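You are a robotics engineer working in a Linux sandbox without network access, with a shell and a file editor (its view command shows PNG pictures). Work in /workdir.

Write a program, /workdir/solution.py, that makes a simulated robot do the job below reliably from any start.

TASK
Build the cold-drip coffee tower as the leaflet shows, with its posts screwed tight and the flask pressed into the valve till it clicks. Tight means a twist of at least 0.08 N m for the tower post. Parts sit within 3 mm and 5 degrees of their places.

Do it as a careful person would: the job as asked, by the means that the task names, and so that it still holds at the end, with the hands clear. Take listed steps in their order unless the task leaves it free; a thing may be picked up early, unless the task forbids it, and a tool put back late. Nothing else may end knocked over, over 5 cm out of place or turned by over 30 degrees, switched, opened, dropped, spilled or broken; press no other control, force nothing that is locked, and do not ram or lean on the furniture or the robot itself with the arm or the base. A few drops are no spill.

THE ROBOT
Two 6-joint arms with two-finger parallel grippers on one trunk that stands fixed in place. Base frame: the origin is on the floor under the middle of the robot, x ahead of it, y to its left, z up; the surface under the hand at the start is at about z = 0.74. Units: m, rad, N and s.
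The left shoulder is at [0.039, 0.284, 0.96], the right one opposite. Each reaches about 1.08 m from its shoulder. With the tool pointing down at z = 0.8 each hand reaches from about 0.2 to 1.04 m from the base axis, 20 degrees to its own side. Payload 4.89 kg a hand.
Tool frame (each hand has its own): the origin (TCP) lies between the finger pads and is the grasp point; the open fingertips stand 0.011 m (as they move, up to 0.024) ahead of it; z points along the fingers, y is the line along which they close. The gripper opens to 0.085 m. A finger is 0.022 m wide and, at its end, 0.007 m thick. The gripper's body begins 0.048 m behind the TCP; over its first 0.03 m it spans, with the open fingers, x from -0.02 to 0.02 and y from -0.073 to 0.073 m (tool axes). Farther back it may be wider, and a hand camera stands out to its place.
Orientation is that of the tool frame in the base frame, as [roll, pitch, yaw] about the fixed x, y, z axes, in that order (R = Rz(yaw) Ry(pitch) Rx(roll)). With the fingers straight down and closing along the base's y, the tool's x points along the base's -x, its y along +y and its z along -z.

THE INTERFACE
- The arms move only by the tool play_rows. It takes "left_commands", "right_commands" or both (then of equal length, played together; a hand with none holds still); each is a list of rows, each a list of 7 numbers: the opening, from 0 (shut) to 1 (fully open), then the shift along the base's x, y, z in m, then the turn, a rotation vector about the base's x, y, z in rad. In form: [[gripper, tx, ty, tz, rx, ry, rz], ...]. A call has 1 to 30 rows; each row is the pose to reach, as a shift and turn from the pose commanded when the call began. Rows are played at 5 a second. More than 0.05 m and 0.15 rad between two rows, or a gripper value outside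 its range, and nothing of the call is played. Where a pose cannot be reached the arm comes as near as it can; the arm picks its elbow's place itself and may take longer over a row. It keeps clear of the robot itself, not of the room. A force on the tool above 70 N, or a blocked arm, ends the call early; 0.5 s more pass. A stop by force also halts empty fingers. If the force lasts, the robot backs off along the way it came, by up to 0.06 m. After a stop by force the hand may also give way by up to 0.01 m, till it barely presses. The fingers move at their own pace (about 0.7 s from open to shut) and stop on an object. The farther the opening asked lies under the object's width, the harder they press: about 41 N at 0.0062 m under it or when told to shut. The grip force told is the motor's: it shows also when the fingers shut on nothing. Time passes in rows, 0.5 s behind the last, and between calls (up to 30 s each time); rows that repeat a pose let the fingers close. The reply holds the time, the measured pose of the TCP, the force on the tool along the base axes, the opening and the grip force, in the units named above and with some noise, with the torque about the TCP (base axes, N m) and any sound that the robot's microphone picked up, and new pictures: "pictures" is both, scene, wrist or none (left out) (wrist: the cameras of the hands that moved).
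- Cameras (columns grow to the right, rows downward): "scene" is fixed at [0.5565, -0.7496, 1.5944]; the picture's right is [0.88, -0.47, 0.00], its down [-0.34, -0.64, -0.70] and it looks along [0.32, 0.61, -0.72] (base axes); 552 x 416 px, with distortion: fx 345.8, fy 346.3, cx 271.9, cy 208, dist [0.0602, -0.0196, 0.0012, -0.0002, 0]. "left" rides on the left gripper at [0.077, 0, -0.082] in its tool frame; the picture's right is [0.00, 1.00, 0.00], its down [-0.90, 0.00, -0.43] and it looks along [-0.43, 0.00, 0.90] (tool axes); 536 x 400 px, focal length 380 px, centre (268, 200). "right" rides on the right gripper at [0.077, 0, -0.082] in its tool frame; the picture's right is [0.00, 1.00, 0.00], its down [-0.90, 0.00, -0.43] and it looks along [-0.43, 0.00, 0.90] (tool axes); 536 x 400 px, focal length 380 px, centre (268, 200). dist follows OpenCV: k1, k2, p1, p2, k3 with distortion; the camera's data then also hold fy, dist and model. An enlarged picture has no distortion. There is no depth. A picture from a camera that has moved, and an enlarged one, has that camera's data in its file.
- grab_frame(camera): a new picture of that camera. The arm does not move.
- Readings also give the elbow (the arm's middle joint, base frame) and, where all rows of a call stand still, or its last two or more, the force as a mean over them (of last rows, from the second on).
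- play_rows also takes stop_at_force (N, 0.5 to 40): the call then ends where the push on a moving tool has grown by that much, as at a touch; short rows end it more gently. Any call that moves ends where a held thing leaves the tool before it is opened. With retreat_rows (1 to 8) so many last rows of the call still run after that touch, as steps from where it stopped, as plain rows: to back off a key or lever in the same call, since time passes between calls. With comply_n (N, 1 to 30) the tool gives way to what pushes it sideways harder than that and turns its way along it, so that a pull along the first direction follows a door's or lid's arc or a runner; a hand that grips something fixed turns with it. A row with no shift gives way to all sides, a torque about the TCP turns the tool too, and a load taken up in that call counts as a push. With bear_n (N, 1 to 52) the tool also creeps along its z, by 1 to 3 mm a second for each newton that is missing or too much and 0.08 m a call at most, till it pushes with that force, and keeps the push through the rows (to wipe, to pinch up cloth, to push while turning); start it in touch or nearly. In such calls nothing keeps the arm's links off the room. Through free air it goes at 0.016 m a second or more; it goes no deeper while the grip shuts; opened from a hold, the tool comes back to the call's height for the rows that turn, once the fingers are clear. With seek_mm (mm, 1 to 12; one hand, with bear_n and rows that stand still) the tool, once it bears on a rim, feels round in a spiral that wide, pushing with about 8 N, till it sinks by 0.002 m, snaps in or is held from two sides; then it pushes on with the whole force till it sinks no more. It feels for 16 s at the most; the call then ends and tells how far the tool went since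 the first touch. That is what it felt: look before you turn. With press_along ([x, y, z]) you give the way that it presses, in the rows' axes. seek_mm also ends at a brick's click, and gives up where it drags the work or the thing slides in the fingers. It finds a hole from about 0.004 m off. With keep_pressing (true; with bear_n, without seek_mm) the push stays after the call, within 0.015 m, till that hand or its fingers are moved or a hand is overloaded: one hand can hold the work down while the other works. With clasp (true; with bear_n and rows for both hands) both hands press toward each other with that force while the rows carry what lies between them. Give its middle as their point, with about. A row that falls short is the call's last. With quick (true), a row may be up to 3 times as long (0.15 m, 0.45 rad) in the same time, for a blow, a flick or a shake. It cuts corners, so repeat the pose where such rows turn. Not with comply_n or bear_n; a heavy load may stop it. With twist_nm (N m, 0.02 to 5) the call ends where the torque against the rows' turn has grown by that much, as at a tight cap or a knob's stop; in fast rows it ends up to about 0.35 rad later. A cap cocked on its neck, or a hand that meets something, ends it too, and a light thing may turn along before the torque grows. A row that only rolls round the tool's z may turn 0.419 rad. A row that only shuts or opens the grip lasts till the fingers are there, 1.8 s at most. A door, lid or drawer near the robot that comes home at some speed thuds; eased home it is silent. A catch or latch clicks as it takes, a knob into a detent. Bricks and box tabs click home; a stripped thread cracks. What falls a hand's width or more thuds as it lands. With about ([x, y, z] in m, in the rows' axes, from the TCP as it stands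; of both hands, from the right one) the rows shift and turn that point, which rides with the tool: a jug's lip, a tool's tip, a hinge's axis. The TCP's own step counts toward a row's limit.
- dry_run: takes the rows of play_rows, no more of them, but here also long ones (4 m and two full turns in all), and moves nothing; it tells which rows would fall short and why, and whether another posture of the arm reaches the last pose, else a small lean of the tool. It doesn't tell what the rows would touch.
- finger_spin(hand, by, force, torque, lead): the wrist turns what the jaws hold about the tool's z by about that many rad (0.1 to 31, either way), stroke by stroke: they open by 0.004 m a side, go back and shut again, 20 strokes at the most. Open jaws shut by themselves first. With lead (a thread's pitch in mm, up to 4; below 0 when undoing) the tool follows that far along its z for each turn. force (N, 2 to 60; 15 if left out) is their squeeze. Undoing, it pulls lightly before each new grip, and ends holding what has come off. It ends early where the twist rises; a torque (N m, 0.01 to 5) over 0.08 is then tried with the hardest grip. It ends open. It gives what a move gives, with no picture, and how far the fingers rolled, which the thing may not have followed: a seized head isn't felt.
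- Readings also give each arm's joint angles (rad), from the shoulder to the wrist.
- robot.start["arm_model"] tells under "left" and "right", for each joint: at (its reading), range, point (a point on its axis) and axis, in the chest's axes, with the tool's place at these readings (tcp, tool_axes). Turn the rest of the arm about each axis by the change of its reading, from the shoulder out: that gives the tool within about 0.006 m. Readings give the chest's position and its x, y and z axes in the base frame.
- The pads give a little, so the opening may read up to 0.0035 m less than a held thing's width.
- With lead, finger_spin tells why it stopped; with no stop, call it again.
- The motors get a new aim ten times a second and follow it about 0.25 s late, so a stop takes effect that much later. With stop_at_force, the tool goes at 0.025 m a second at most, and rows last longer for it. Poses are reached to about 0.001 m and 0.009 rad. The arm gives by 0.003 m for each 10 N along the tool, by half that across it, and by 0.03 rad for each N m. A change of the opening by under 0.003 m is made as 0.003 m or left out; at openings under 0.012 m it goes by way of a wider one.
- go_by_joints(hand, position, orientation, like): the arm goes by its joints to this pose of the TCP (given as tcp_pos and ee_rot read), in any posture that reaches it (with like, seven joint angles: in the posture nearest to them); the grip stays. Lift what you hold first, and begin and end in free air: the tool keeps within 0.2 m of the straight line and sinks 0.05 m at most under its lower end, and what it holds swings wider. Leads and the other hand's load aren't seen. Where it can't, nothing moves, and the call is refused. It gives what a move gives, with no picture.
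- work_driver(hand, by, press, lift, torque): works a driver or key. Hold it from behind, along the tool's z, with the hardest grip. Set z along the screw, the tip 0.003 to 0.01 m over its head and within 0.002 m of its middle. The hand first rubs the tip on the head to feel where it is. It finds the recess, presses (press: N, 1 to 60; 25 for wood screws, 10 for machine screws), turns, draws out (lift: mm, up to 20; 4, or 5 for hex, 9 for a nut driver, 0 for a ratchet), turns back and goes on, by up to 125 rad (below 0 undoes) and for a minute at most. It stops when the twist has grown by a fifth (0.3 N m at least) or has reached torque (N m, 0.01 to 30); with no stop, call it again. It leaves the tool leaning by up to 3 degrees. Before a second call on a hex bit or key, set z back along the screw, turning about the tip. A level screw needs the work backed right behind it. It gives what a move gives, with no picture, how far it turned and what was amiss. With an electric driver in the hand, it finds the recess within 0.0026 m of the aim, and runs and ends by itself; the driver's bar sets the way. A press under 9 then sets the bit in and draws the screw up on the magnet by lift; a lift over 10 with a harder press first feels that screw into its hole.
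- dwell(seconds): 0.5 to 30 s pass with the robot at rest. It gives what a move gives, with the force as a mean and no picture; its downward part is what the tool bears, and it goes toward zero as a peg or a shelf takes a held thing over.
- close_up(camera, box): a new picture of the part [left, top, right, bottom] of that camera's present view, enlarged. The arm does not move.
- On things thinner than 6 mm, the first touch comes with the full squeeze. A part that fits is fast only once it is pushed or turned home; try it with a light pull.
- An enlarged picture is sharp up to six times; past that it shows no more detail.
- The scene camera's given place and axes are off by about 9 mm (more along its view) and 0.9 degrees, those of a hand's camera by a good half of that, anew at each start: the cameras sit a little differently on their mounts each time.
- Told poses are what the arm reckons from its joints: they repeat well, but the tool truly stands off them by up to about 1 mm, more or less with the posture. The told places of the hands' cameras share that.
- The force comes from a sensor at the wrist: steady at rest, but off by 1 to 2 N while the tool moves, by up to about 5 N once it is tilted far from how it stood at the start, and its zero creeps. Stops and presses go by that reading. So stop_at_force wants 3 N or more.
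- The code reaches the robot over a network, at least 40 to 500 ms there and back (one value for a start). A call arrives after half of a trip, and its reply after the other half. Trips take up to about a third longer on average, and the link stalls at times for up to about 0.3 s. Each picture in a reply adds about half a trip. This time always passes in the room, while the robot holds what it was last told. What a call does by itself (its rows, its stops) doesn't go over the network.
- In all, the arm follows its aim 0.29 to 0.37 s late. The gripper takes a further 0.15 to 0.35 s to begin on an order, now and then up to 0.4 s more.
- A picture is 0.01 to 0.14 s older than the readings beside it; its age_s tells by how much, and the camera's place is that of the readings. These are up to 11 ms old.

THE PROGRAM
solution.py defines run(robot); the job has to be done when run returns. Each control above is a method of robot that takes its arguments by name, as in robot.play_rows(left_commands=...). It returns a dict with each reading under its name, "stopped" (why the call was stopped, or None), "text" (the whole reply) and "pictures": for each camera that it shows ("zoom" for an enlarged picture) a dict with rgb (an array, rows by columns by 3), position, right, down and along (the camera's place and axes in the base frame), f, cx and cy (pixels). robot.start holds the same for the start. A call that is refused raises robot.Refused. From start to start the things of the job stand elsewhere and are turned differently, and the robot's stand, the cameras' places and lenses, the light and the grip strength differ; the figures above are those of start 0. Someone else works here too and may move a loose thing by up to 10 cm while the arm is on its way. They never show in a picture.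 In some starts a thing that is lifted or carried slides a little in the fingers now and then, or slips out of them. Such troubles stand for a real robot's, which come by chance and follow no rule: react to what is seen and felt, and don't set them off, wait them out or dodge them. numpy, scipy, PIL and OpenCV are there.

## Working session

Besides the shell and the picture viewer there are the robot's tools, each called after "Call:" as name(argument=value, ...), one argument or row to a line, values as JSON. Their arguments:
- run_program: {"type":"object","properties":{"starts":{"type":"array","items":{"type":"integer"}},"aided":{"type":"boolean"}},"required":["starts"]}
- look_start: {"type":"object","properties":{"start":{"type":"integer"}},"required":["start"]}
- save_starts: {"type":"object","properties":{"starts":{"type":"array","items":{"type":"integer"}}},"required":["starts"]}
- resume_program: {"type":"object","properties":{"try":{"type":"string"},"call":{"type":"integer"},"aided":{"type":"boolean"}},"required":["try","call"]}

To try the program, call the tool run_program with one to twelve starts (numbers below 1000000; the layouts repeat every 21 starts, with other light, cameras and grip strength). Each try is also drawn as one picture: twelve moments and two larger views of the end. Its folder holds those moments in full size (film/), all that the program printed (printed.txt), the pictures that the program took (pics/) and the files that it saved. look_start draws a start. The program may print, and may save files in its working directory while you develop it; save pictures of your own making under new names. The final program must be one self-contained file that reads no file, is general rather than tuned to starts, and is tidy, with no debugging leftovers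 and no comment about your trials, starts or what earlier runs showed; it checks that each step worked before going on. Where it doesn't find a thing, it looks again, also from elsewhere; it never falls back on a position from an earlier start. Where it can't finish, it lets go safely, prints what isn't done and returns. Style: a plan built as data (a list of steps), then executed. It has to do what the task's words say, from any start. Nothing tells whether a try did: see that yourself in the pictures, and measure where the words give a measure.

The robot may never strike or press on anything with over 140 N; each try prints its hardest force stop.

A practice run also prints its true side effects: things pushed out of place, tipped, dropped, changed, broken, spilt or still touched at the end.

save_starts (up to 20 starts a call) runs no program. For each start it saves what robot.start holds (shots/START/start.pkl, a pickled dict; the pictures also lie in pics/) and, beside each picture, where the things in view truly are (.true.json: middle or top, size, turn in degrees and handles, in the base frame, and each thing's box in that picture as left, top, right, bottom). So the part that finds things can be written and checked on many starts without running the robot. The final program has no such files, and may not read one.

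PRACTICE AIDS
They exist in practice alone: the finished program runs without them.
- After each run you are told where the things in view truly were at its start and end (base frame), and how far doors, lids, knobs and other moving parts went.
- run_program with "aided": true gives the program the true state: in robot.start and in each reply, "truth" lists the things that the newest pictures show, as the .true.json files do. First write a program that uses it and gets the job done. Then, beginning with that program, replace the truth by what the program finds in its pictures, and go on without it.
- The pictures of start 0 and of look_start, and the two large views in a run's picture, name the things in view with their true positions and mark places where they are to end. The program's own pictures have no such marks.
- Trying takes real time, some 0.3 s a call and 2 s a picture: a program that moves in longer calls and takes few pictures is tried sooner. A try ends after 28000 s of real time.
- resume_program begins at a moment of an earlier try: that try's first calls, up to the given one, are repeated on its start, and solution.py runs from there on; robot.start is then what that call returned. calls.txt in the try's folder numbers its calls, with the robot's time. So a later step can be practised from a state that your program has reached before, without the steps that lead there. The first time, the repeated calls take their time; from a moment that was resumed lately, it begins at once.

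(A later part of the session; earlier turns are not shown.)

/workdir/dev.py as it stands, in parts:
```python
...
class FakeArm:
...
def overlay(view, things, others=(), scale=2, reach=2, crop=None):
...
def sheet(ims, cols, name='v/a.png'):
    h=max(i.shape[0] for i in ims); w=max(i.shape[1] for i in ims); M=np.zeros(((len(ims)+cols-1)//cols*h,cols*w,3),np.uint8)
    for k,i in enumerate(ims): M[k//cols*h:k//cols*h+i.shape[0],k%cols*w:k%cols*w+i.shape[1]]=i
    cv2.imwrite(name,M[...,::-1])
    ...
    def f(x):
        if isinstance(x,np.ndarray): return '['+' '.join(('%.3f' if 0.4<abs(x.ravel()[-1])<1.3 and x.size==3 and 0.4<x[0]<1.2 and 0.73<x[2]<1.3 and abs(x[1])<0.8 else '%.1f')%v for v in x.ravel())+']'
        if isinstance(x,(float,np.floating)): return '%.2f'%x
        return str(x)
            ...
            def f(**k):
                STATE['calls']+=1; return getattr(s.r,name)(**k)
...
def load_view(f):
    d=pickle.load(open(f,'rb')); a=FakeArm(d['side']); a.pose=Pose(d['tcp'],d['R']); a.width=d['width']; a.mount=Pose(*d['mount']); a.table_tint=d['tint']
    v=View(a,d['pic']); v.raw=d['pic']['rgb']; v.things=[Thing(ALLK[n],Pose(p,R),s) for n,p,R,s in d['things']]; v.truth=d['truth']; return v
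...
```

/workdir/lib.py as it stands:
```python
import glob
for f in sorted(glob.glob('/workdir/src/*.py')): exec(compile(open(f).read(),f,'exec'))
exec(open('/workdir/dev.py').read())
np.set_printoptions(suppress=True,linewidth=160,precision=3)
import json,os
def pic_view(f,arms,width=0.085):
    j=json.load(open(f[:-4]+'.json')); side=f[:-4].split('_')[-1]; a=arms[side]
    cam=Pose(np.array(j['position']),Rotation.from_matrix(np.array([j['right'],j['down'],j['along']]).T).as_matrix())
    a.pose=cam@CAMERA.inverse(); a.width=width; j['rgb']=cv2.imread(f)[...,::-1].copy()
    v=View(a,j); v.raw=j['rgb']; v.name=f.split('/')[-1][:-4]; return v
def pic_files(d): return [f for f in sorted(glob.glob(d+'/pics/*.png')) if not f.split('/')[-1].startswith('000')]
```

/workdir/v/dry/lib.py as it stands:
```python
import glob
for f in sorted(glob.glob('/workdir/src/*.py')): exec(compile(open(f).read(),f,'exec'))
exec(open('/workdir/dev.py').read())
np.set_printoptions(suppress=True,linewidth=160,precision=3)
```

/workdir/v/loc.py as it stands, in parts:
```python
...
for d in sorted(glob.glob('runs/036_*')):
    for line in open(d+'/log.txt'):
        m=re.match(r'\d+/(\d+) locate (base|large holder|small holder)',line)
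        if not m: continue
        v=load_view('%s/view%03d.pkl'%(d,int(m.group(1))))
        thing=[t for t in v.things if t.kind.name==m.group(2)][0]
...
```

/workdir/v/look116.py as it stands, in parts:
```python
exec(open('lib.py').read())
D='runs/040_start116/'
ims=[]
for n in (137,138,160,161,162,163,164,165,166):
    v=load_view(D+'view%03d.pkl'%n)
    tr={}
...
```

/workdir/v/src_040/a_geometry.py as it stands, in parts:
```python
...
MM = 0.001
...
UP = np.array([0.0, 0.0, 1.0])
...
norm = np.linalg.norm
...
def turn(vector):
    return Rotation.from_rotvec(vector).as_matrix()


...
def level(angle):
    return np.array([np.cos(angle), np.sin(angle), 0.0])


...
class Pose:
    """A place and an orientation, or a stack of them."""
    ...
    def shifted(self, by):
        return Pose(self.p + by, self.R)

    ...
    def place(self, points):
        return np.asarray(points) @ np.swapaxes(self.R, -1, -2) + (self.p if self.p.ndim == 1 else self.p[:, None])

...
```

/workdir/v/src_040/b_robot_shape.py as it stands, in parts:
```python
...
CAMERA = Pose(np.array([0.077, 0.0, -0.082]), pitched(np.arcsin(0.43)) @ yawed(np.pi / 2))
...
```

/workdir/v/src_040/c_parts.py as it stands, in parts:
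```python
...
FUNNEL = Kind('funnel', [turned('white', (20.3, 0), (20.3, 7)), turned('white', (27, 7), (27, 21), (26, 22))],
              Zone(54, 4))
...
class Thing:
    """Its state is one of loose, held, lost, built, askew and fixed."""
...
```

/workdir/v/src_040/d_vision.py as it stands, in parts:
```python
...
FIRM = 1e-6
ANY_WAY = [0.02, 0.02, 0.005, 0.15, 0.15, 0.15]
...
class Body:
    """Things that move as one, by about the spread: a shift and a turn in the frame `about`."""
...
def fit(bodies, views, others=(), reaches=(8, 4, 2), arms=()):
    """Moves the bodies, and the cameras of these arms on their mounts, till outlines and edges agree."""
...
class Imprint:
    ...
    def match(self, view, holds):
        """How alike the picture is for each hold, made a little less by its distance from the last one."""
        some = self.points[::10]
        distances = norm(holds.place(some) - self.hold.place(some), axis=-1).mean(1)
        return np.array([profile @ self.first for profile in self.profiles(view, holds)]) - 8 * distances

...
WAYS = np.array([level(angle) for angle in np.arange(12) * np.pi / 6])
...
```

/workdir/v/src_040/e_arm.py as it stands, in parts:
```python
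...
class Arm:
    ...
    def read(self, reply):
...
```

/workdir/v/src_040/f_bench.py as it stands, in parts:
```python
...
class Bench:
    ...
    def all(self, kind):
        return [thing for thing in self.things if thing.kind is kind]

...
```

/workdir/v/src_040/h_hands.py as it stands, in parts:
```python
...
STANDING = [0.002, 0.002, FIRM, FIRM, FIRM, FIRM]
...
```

```bash
cd /workdir; export OMP_NUM_THREADS=1; ls runs | tr '\n' ' '; cat v/fun.py | head -40; cat > v/insp.py <<'E'
exec(open('lib.py').read())
D='runs/040_start116/'
vs=[load_view(D+'view%03d.pkl'%n) for n in (137,138)]
T=vs[1].things; f=next(t for t in T if t.kind is FUNNEL); others=[t for t in T if t is not f and t.state!='lost']
print(f.middle)
ims=[]
for name,spread,reaches in (('none',[FIRM]*6,(2,)),('up',STANDING,(5,3,2)),('free',ANY_WAY,(12,8,4,2))):
    b=fit([Body([replace(f)],spread,Pose(f.middle))],vs,others,reaches)
    print(name,b.merit,b.support,b.snugness,b.marks,(b.things[0].middle-f.middle)/MM,np.degrees(b.things[0].pose.tilt))
    ims+=[overlay(v,b.things,others,scale=4,crop=400) for v in vs]
sheet(ims[::2]+ims[1::2],3)
tower=[replace(t) for t in T if t.state=='built' and t is not f]
for v in vs:
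    g=[replace(t) for t in tower]
    b=fit([Body(g,[0.003,0.003,0.003,FIRM,FIRM,0.02],Pose(f.middle))],[v],[f],(6,3,2)); print(b.merit,b.marks,(g[0].pose.p-tower[0].pose.p)/MM)
E
python3 v/insp.py
```

```text
002_start1 003_start0 004_start0 005_start0 006_start0 007_start0 008_start0 009_start0 010_start0 011_start0 012_start0 012_start21 013_start0 013_start1 013_start10 013_start11 013_start2 013_start3 013_start4 013_start5 013_start6 013_start7 013_start8 013_start9 014_start3 015_start3 016_start1 017_start0 017_start11 017_start14 017_start17 017_start2 017_start5 017_start8 018_start0 019_start0 020_start0 020_start1 020_start2 021_start1 022_start0 022_start1 022_start2 022_start3 023_start0 023_start1 023_start2 023_start3 023_start4 023_start5 023_start6 023_start7 024_start10 024_start11 024_start12 024_start13 024_start4 024_start6 024_start8 024_start9 025_start13 026_start13 027_start13 028_start13 029_start10 029_start13 029_start15 029_start16 029_start18 029_start19 029_start22 029_start23 029_start35 029_start38 030_start38 031_start21 031_start24 031_start26 031_start28 031_start30 031_start31 031_start32 031_start33 031_start35 031_start36 032_start20 032_start43 032_start44 032_start46 032_start48 032_start50 032_start53 032_start55 032_start56 032_start59 036_start44 036_start48 036_start50 036_start59 036_start60 036_start61 036_start62 036_start67 036_start70 036_start74 037_start67 038_start84 038_start85 038_start87 038_start89 038_start93 038_start94 038_start96 038_start97 038_start98 038_start99 039_start93 040_start100 040_start101 040_start102 040_start103 040_start104 040_start107 040_start109 040_start111 040_start112 040_start113 040_start116 040_start93 import sys; exec(open('lib.py').read())
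ims=[]
for d in sys.argv[1:]:
    for f in sorted(glob.glob('runs/%s/view*.pkl'%d)):
        v=load_view(f); th=[t for t in v.things if t.kind is FUNNEL and t.state=='built']
        if not th: continue
        t=th[0]; ray=t.middle-v.camera.p; el=np.degrees(np.arcsin(-ray[2]/norm(ray)))
        if el>68 or not v.shows(t.middle[None])[0]: continue
        others=[u for u in v.things if u is not t and u.state!='lost']
        g=Thing(FUNNEL,t.pose); b=fit([Body([g],STANDING,Pose(g.pose.p))],[v],others,(5,3,2))
        g2=Thing(FUNNEL,t.pose); b2=fit([Body([g2],ANY_WAY,Pose(g2.middle))],[v],others,(12,8,4,2))
        print(d[4:],f[-7:-4],'el %.0f d %.2f'%(el,norm(ray)),'nom %.2f %.2f n%d %.1f'%(b.support,b.snugness,b.marks,norm(g.middle-t.middle)/MM),'free %.2f %.2f tilt %.0f %.1f'%(b2.support,b2.snugness,np.degrees(g2.pose.tilt),norm(g2.middle-t.middle)/MM))
        c=v.project(t.middle[None])[0]; im=overlay(v,[g],others,scale=4)[::-1,::-1]; im=cv2.getRectSubPix(np.ascontiguousarray(im),(300,300),tuple(map(float,c*4)))[::-1,::-1].copy()
        cv2.putText(im,d[9:]+' '+f[-7:-4],(4,290),0,0.6,(255,255,0),2); ims.append(im)
sheet(ims[:24],6)
[0.66  0.057 0.861]
none 0.2188361744034353 0.1282051282051282 0.3094672206017424 39 [ 0.  0. -0.] 1.4787793334710982e-06
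up 0.2754021489932139 0.1794871794871795 0.37131711849924837 39 [-0.748  1.92  -0.   ] 1.4787793334710982e-06
free 0.48340504780135485 0.4 0.5668100956027097 45 [-0.223  1.544  1.66 ] 9.683883941182811
0.662127403198726 779 [ 0.224 -0.386  0.142]
0.7382369152396792 774 [ 1.806  1.056 -0.697]
```

View /workdir/v/a.png

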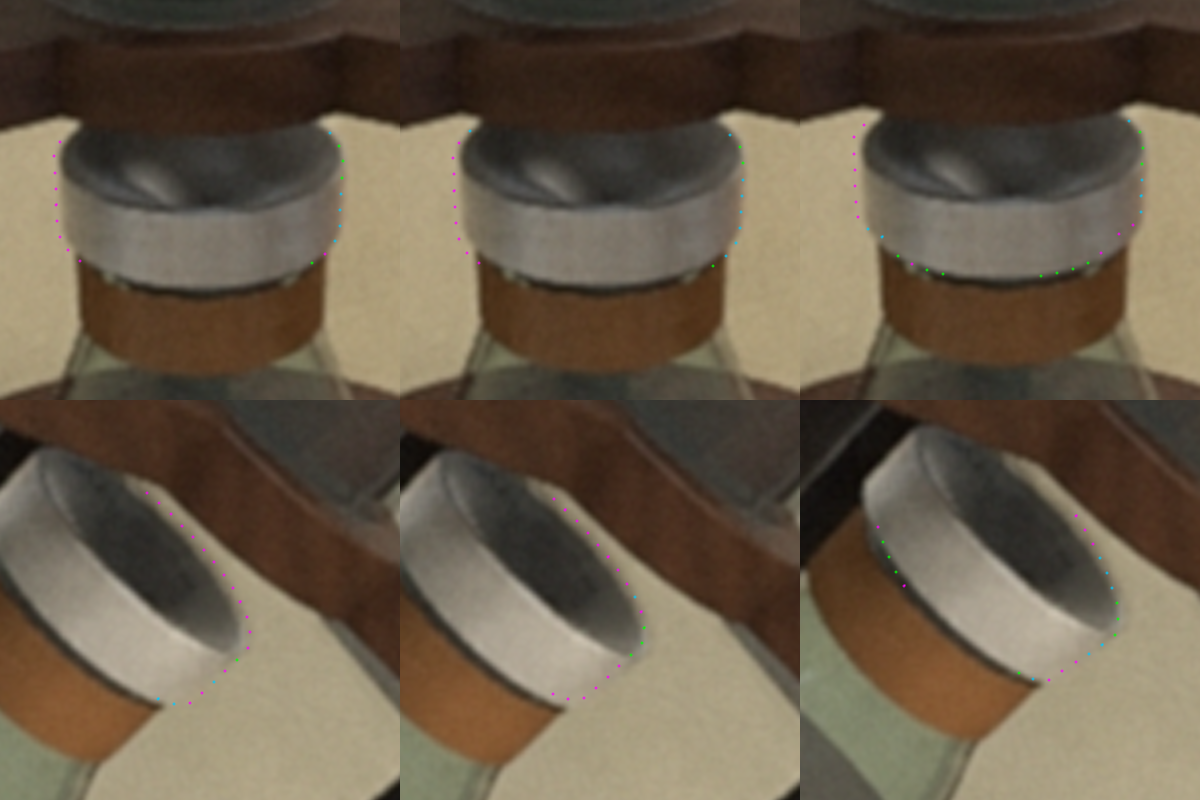

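```bash
cd /workdir; export OMP_NUM_THREADS=1; cat > v/insp2.py <<'E'
exec(open('lib.py').read())
import re
cases=[]
for d in sorted(glob.glob('runs/03[1-9]*')+glob.glob('runs/04*')):
    if not os.path.exists(d+'/log.txt'): continue
    for l in open(d+'/log.txt'):
        m=re.match(r'\d+/(\d+) inspect',l)
        if m:
            n=int(m.group(1)); fs=[d+'/view%03d.pkl'%k for k in (n-1,n)]
            if all(map(os.path.exists,fs)): cases.append(fs)
print(len(cases))
def reg(v,T,f):
    g=[replace(t) for t in T if t.state=='built' and t is not f]; p=g[0].pose.p
    b=fit([Body(g,[0.003]*3+[FIRM]*3,Pose(f.middle))],[v],[f],(6,3,2)); v.tool=v.tool.shifted(p-g[0].pose.p)
def judge(f,vs,others):
    up,free=(fit([Body([replace(f)],s,Pose(f.middle))],vs,others,r) for s,r in ((STANDING,(5,3,2)),(ANY_WAY,(12,8,4,2))))
    moved=norm(free.things[0].pose.place(f.kind.skin)-f.pose.place(f.kind.skin),axis=1).max()
    return up.marks,up.merit,up.snugness,free.merit,moved/MM
out=[]; rng=np.random.default_rng(0)
for fs in cases:
    vs=[load_view(x) for x in fs]; T=vs[1].things; f=next(t for t in T if t.kind is FUNNEL); others=[t for t in T if t is not f and t.state!='lost']
    tr=[t for t in vs[1].truth or [] if 'funnel' in t['name']]
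    a=judge(f,vs,others)
    for v in vs: reg(v,T,f)
    b=judge(f,vs,others)
    out.append((fs[1],tr and tr[0]['tilt'],a,b))
    if (tr and tr[0]['tilt']>2) or min(a[1],b[1])<0.5 or max(a[4],b[4])>4.5: print(fs[1][5:],tr and (tr[0]['tilt'],tr[0]['centre'][2]),np.round(a,2),np.round(b,2),flush=True)
A,B=np.array([o[2] for o in out]),np.array([o[3] for o in out])
for X in (A,B): print(np.percentile(X,[0,5,50,95,100],axis=0).round(2))
E
time python3 v/insp2.py
cat > v/pos.py <<'E'
exec(open('lib.py').read())
for d in sorted(glob.glob('runs/029*')+glob.glob('runs/03[01]*')):
    got=[]
    for x in sorted(glob.glob(d+'/view*.pkl'))[40:]:
        v=pickle.load(open(x,'rb')); tr=[t for t in v['truth'] or [] if 'funnel' in t['name']]
        if tr and tr[0]['tilt']>2 and tr[0]['centre'][2]>0.85 and any(t[0]=='funnel' and t[3]=='built' for t in v['things']):
            cam=Pose(v['tcp'],v['R'])@CAMERA; ray=tr[0]['centre']-cam.p; got.append((x[-7:-4],int(np.degrees(np.arcsin(-ray[2]/norm(ray)))),tr[0]['tilt'],tr[0]['centre'][2]))
    if got: print(d,sorted(got,key=lambda g:g[1])[:6])
E
time python3 v/pos.py
```

```text
90
031_start21/view120.pkl (0, 0.861) [23.    0.72  0.91  0.71  1.37] [24.    0.46  0.46  0.71  1.73]
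031_start24/view089.pkl (0, 0.861) [25.    0.62  0.72  0.67  6.25] [24.    0.56  0.58  0.67  6.31]
031_start24/view117.pkl (0, 0.861) [25.    0.59  0.63  0.61  7.87] [25.    0.59  0.67  0.56  9.56]
031_start28/view105.pkl (0, 0.861) [29.    0.53  0.47  0.83  2.81] [31.    0.5   0.45  0.79  2.9 ]
031_start32/view134.pkl (0, 0.861) [39.    0.37  0.65  0.4   5.12] [38.    0.34  0.55  0.39  5.08]
036_start44/view111.pkl (0, 0.861) [33.    0.7   0.97  0.57  9.38] [37.    0.61  0.86  0.57  7.01]
036_start50/view093.pkl (0, 0.861) [31.    0.47  0.52  0.61  2.7 ] [31.    0.47  0.52  0.66  2.38]
036_start60/view105.pkl (0, 0.861) [38.    0.63  0.82  0.65  2.7 ] [38.    0.43  0.47  0.67  2.2 ]
036_start60/view118.pkl (0, 0.861) [22.    0.7   1.    0.73  1.93] [23.    0.7   0.96  0.56 13.11]
036_start61/view081.pkl (0, 0.861) [35.    0.4   0.51  0.58  3.08] [34.    0.41  0.5   0.58  2.2 ]
036_start61/view108.pkl (0, 0.861) [35.    0.46  0.51  0.64  2.42] [34.    0.46  0.5   0.64  2.3 ]
036_start61/view121.pkl (0, 0.861) [29.    0.55  0.72  0.55  2.49] [29.    0.38  0.31  0.63  2.8 ]
036_start67/view130.pkl (0, 0.861) [28.    0.52  0.65  0.59  2.15] [28.    0.49  0.65  0.59  5.66]
036_start74/view108.pkl (0, 0.861) [42.    0.43  0.42  0.68  1.66] [42.    0.46  0.46  0.68  1.49]
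036_start74/view135.pkl (0, 0.861) [30.    0.56  0.79  0.79  2.62] [30.    0.5   0.49  0.84  2.54]
036_start74/view147.pkl (0, 0.861) [28.    0.61  0.82  0.68  5.35] [29.    0.67  0.9   0.73  2.22]
037_start67/view172.pkl (0, 0.861) [29.    0.49  0.59  0.57  2.05] [29.    0.42  0.56  0.55  2.41]
040_start103/view086.pkl (0, 0.861) [25.    0.64  0.84  0.65  2.39] [24.    0.4   0.54  0.63  1.94]
040_start103/view120.pkl (0, 0.861) [49.    0.57  0.82  0.65  2.01] [51.    0.46  0.61  0.61  2.33]
040_start111/view082.pkl (0, 0.861) [45.    0.58  0.89  0.57  2.53] [47.    0.44  0.62  0.56  1.72]
040_start113/view147.pkl (0, 0.861) [36.    0.65  0.64  0.72  1.97] [36.    0.68  0.64  0.76  5.35]
040_start116/view125.pkl (0, 0.861) [33.    0.67  0.83  0.6   6.4 ] [33.    0.54  0.59  0.55  5.49]
040_start116/view138.pkl (0, 0.861) [39.    0.28  0.37  0.48  6.26] [38.    0.24  0.34  0.42  5.73]
[[14.    0.28  0.37  0.4   1.21]
 [20.45  0.46  0.52  0.57  1.35]
 [31.    0.65  0.78  0.7   2.48]
 [44.55  0.81  0.96  0.86  5.85]
 [55.    0.89  1.    0.97  9.38]]
[[14.    0.24  0.31  0.39  1.11]
 [21.45  0.42  0.47  0.54  1.43]
 [31.    0.59  0.64  0.7   2.38]
 [44.55  0.75  0.88  0.86  5.7 ]
 [54.    0.86  1.    0.97 13.11]]
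runs/029_start22 [('084', -20, 16, 0.867), ('083', -12, 16, 0.867), ('076', -3, 16, 0.867), ('068', -1, 16, 0.867), ('064', 0, 16, 0.867), ('080', 0, 16, 0.867)]
runs/029_start38 [('062', -2, 16, 0.867), ('070', 0, 16, 0.867), ('074', 0, 16, 0.867), ('058', 1, 16, 0.867), ('066', 1, 16, 0.867), ('086', 1, 16, 0.867)]
real	0m54.620s
user	0m53.742s
sys	0m0.408s

real	0m4.585s
user	0m1.237s
sys	0m0.868s
```

```bash
cd /workdir; export OMP_NUM_THREADS=1; cat > v/insp3.py <<'E'
exec(open('v/insp2.py').read().split('def reg')[0])
for d in ('029_start22','029_start38','029_start15'):
    v=pickle.load(open(sorted(glob.glob('runs/%s/view*.pkl'%d))[-3],'rb')); print(d,[(t['name'],t['centre'],t['tilt']) for t in v['truth'] if 'funnel' in t['name'] or 'carafe' in t['name']])
def cocked(f,tilt=0.28):
    return [Pose(f.middle+0.006*UP,turn(tilt*np.cross(UP,w)))@f.pose.shifted(-f.middle) for w in WAYS[::2]]
def merits(f,vs,others):
    bs=[fit([Body([Thing(f.kind,p)],STANDING,Pose(f.middle))],vs,others,(5,3,2)) for p in [f.pose]+cocked(f)]
    return bs[0].merit,max(b.merit for b in bs[1:]),bs[0].marks
rng=np.random.default_rng(0); N=[];P=[]
for fs in cases:
    vs=[load_view(x) for x in fs]; T=vs[1].things; f=next(t for t in T if t.kind is FUNNEL); others=[t for t in T if t is not f and t.state!='lost']
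    N.append(merits(f,vs,others))
    g=Thing(FUNNEL,Pose(f.middle-0.006*UP,turn(0.28*level(rng.uniform(0,6.3))))@f.pose.shifted(-f.middle))
    P.append(merits(g,vs,[t for t in others]))
    if N[-1][1]>N[-1][0]-0.05: print(fs[1][5:],np.round(N[-1],2),flush=True)
N,P=np.array(N),np.array(P)
for X in (N,P): print(np.percentile(np.c_[X,X[:,1]-X[:,0]],[0,5,25,50,75,95,100],axis=0).round(2))
E
time python3 v/insp3.py
```

```text
90
029_start22 [('glass carafe', [0.712, -0.019, 0.808], 0), ('china funnel', [0.714, -0.016, 0.867], 16)]
029_start38 [('glass carafe', [0.673, 0.034, 0.808], 0), ('china funnel', [0.677, 0.034, 0.867], 16)]
029_start15 [('glass carafe', [0.666, -0.081, 0.808], 0), ('china funnel', [0.708, -0.187, 0.761], 44)]
031_start24/view117.pkl [ 0.59  0.55 25.  ]
031_start28/view105.pkl [ 0.53  0.55 29.  ]
031_start32/view134.pkl [ 0.37  0.33 39.  ]
031_start35/view106.pkl [ 0.52  0.65 27.  ]
036_start48/view088.pkl [ 0.65  0.69 20.  ]
036_start48/view136.pkl [ 0.67  0.75 23.  ]
036_start48/view156.pkl [ 0.71  0.68 21.  ]
036_start50/view093.pkl [ 0.47  0.55 31.  ]
036_start59/view093.pkl [ 0.71  0.68 21.  ]
036_start61/view081.pkl [ 0.4   0.47 35.  ]
036_start61/view108.pkl [ 0.46  0.44 35.  ]
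036_start61/view121.pkl [ 0.55  0.53 29.  ]
036_start62/view090.pkl [ 0.54  0.57 24.  ]
036_start62/view130.pkl [ 0.65  0.62 27.  ]
036_start74/view108.pkl [ 0.43  0.57 42.  ]
036_start74/view135.pkl [ 0.56  0.64 30.  ]
039_start93/view082.pkl [ 0.59  0.61 29.  ]
040_start101/view121.pkl [ 0.67  0.69 18.  ]
040_start102/view119.pkl [ 0.59  0.55 45.  ]
040_start103/view132.pkl [ 0.69  0.74 24.  ]
040_start111/view127.pkl [ 0.7   0.66 22.  ]
040_start111/view140.pkl [ 0.65  0.66 20.  ]
040_start116/view138.pkl [ 0.28  0.35 39.  ]
[[ 0.28  0.33 14.   -0.37]
 [ 0.46  0.39 20.45 -0.3 ]
 [ 0.59  0.45 25.25 -0.19]
 [ 0.65  0.52 31.   -0.13]
 [ 0.7   0.59 37.   -0.05]
 [ 0.81  0.69 44.55  0.08]
 [ 0.89  0.75 55.    0.13]]
[[ 0.1   0.36 15.    0.02]
 [ 0.24  0.45 21.    0.11]
 [ 0.31  0.56 26.    0.21]
 [ 0.36  0.63 34.    0.26]
 [ 0.43  0.71 38.    0.32]
 [ 0.5   0.79 46.    0.42]
 [ 0.55  0.88 49.    0.54]]
real	1m34.986s
user	1m34.422s
sys	0m0.520s
```

```bash
cd /workdir; for s in 93 102 107 109 113; do echo "--- $s"; grep -B6 -A7 TROUBLE runs/040_start$s/log.txt | cut -c1-170; done; cat src/a_geometry.py | sed -n 1,109p
```

```text
--- 93
162/45   tower [0.2 -0.3] -0.53 support 0.73 314
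162/45   tower [0.1 -0.3] -0.54 support 0.73 314
162/45 == step 8 put the carafe in the recess t 757.70 cpu 96 MB 284
162/45 take carafe right tilt 0.00 under
166/47 locate carafe [-0.1 -0.5 -0.0] tilt 0.00 spin 0.00 merits 0.72 0.72
169/47   width 40.30 force [0.1 -0.2 -0.2]
170/47 TROUBLE the fingers did not close on the carafe 
171/47 == step 8 put the carafe in the recess t 784.00 cpu 97 MB 284
181/52 found again carafe [0.638 -0.368 0.790] tilt 0.00 moved 0.17
181/52     true-est [-0.2 0.3 0.0] true tilt 0
181/52 take carafe right tilt 0.00 under
184/54 locate carafe [0.2 -0.2 0.0] tilt 0.00 spin 0.00 merits 0.70 0.70
187/54   width 47.50 force [-0.1 -0.1 0.2]
188/55     true-est *caraf [-0.3  0.4 -0. ] t0
--
224/64 == step 10 slide the large holder down the posts t 931.40 cpu 111 MB 284
224/64 take large holder left tilt 25.00 under
228/66 locate large holder [-0.8 -0.5 -0.0] tilt 0.00 spin 0.01 merits 0.92 0.92 0.35 0.34
231/66   width 28.10 force [-1.9 -0.2 1.1]
232/67     true-est *large [ 0.2 -0.5  0. ] t0
232/67   stands 0.83 [-0.2 -0.0 0.1] 0.83 0.86 0.19 0.27 0.30
234/67 TROUBLE the large holder slipped out of the fingers 
234/67 == step 10 slide the large holder down the posts t 961.20 cpu 113 MB 284
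244/72 found again large holder [0.778 0.289 0.747] tilt 0.00 moved 0.27
244/72     true-est [-4.9 18.3 -0.5] true tilt 0
244/72 take large holder left tilt 35.00 under
247/74 locate large holder [-0.2 -0.0 -0.0] tilt 0.00 spin -0.06 merits 0.95 0.95 0.35 0.37
250/74   width 28.10 force [-2.8 -1.8 1.0]
251/75     true-est *large [0.5 0.6 0. ] t0
--- 102
147/41   tower [-0.9 0.2] -0.28 support 0.65 407
147/41   tower [-0.9 0.2] -0.24 support 0.64 412
147/41 == step 8 put the carafe in the recess t 699.00 cpu 73 MB 277
147/41 take carafe right tilt 0.00 under
151/43 locate carafe [-0.5 0.4 -0.0] tilt 0.00 spin -0.00 merits 0.68 0.68
154/43   width 40.30 force [-0.4 0.1 0.4]
155/43 TROUBLE the fingers did not close on the carafe 
156/43 == step 8 put the carafe in the recess t 726.40 cpu 74 MB 277
166/48 found again carafe [0.714 -0.232 0.790] tilt 0.00 moved 0.25
166/48     true-est [0.0 0.6 0.0] true tilt 0
166/48 take carafe right tilt 0.00 under
169/50 locate carafe [-0.0 0.2 -0.0] tilt 0.00 spin 0.00 merits 0.65 0.65
172/50   width 47.20 force [-0.1 0.3 0.8]
173/51     true-est *caraf [-0.1 -0.  -0. ] t0
--- 107
47/20 mounts [-0.7 -0.1 1.3] [0.4 1.9 6.1] [('flask', [0.945, -0.271]), ('block', [0.741, -0.42])]
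47/20 == step 1 set the base in its place t 142.30 cpu 40 MB 272
47/20 site [0.705 -0.020 0.740] from [0.787 -0.041 0.740]
47/20 take finial right tilt 0.00 under
50/21 gone: spreader
51/22 locate finial [-0.1 0.3 0.0] tilt 0.00 spin -0.00 merits 0.94 0.93
51/22 TROUBLE the spreader is not where it was 
51/22 == step 1 set the base in its place t 186.70 cpu 49 MB 272
51/22 site [0.705 -0.020 0.740] from [0.787 -0.041 0.740]
61/27 found again spreader [0.840 -0.411 0.762] tilt 0.00 moved 0.19
61/27     true-est [-0.7 0.6 -0.0] true tilt 0
61/27 take finial right tilt 12.00 over
64/29 locate finial [-0.2 0.7 -0.0] tilt 0.00 spin 0.00 merits 0.77 0.79
67/29   width 17.90 force [-0.6 0.3 1.1]
--- 109
228/64 == step 10 slide the large holder down the posts t 838.20 cpu 91 MB 269
228/64 take large holder left tilt 25.00 under
232/66 locate large holder [-0.2 0.0 -0.0] tilt 0.00 spin 0.04 merits 0.93 0.94 0.39 0.42
235/66   width 27.90 force [0.3 0.4 1.1]
236/67     true-est *large [-30.2   3.8  -0. ] t0
236/67   stands 0.13 [-0.1 0.4 0.0] 0.13 0.14 0.15 0.16 0.18
238/67 TROUBLE the large holder sat askew in the fingers 
238/67 == step 10 slide the large holder down the posts t 860.50 cpu 93 MB 269
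248/72 found again large holder [0.613 0.259 0.747] tilt 0.00 moved 0.39
248/72     true-est [18.2 -0.8 -0.5] true tilt 0
248/72 take large holder right tilt 25.00 under
253/74 locate large holder [-0.7 -0.0 -0.0] tilt 0.00 spin 0.07 merits 1.00 1.00 0.34 0.31
256/74   width 27.90 force [1.5 -0.6 0.9]
257/75     true-est *large [0.4 0.2 0. ] t0
--- 113
58/24     true-est *sprea [ 0.4 -0.3 -0.1] t0
58/24   hold 0.73
61/24 set down spreader [0.805 -0.170 0.740] 0.00 [0.1 0.1 -0.3]
63/24 take finial left tilt 0.00 under
67/26 locate finial [0.4 -0.2 0.0] tilt 0.00 spin 0.00 merits 1.00 1.00
70/26   width 8.40 force [-0.7 0.7 0.5]
71/26 TROUBLE the fingers did not close on the finial 
72/26 == step 1 set the base in its place t 226.20 cpu 52 MB 274
72/26 site [0.670 0.040 0.740] from [0.899 0.033 0.740]
82/31 found again finial [0.576 0.095 0.752] tilt 0.00 moved 0.41
82/31     true-est [1.3 0.6 -0.6] true tilt 0
82/31 take finial left tilt 12.00 over
86/33 locate finial [0.4 0.1 -0.0] tilt 0.00 spin -0.00 merits 0.77 0.77
89/33   width 17.60 force [0.1 1.1 1.0]
"""Builds the cold-drip coffee tower of the leaflet with two arms and their hand cameras."""
import heapq
from collections import Counter
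from contextlib import suppress
from dataclasses import dataclass, field, replace
from functools import cache, cached_property
from itertools import chain, islice, permutations, product

import cv2
import numpy as np
from scipy.ndimage import gaussian_filter1d
from scipy.spatial.transform import Rotation, Slerp

# ---------------------------------------------------------------- frames

MM = 0.001
TABLE = 0.74
UP = np.array([0.0, 0.0, 1.0])
FINGERS_DOWN = np.diag([-1.0, 1.0, -1.0])
norm = np.linalg.norm


class Trouble(Exception):
    """A step did not go as planned."""


def turn(vector):
    return Rotation.from_rotvec(vector).as_matrix()


def turn_of(matrix):
    return Rotation.from_matrix(matrix).as_rotvec()


def yawed(angle):
    return turn(np.multiply.outer(angle, UP))


def pitched(angle):
    return turn(np.multiply.outer(angle, [0.0, -1.0, 0.0]))


def level(angle):
    return np.array([np.cos(angle), np.sin(angle), 0.0])


def bearing(vector):
    return np.arctan2(vector[1], vector[0])


def wrapped(angle, period=2 * np.pi):
    return (angle + period / 2) % period - period / 2


def combinations(*ranges):
    return [grid.ravel() for grid in np.meshgrid(*ranges)]


def swing(start, end):
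    """The smallest rotation that takes one unit vector to another."""
    axis = np.cross(start, end)
    if norm(axis) < 1e-9:
        return np.eye(3) if start @ end > 0 else turn([np.pi, 0, 0])
    return turn(axis / norm(axis) * np.arctan2(norm(axis), start @ end))


@dataclass
class Pose:
    """A place and an orientation, or a stack of them."""
    p: np.ndarray
    R: np.ndarray = field(default_factory=lambda: np.eye(3))

    def __matmul__(self, other):
        return Pose(self.p + np.einsum('...ij,...j->...i', self.R, other.p), self.R @ other.R)

    def __getitem__(self, index):
        return Pose(self.p[index], self.R[index])

    def inverse(self):
        back = np.swapaxes(self.R, -1, -2)
        return Pose(-np.einsum('...ij,...j->...i', back, self.p), back)

    def shifted(self, by):
        return Pose(self.p + by, self.R)

    def spun(self, angles):
        """Turned about its own z."""
        return self @ Pose(np.zeros(np.shape(angles) + (3,)), yawed(angles))

    def place(self, points):
        return np.asarray(points) @ np.swapaxes(self.R, -1, -2) + (self.p if self.p.ndim == 1 else self.p[:, None])

    @property
    def axis(self):
        return self.R[..., 2]

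    @property
    def yaw(self):
        return bearing(self.R[:, 0])

    @property
    def tilt(self):
        return np.arccos(np.clip(self.R[2, 2], -1, 1))


def stacked(poses):
    return Pose(np.array([pose.p for pose in poses]), np.array([pose.R for pose in poses]))
```

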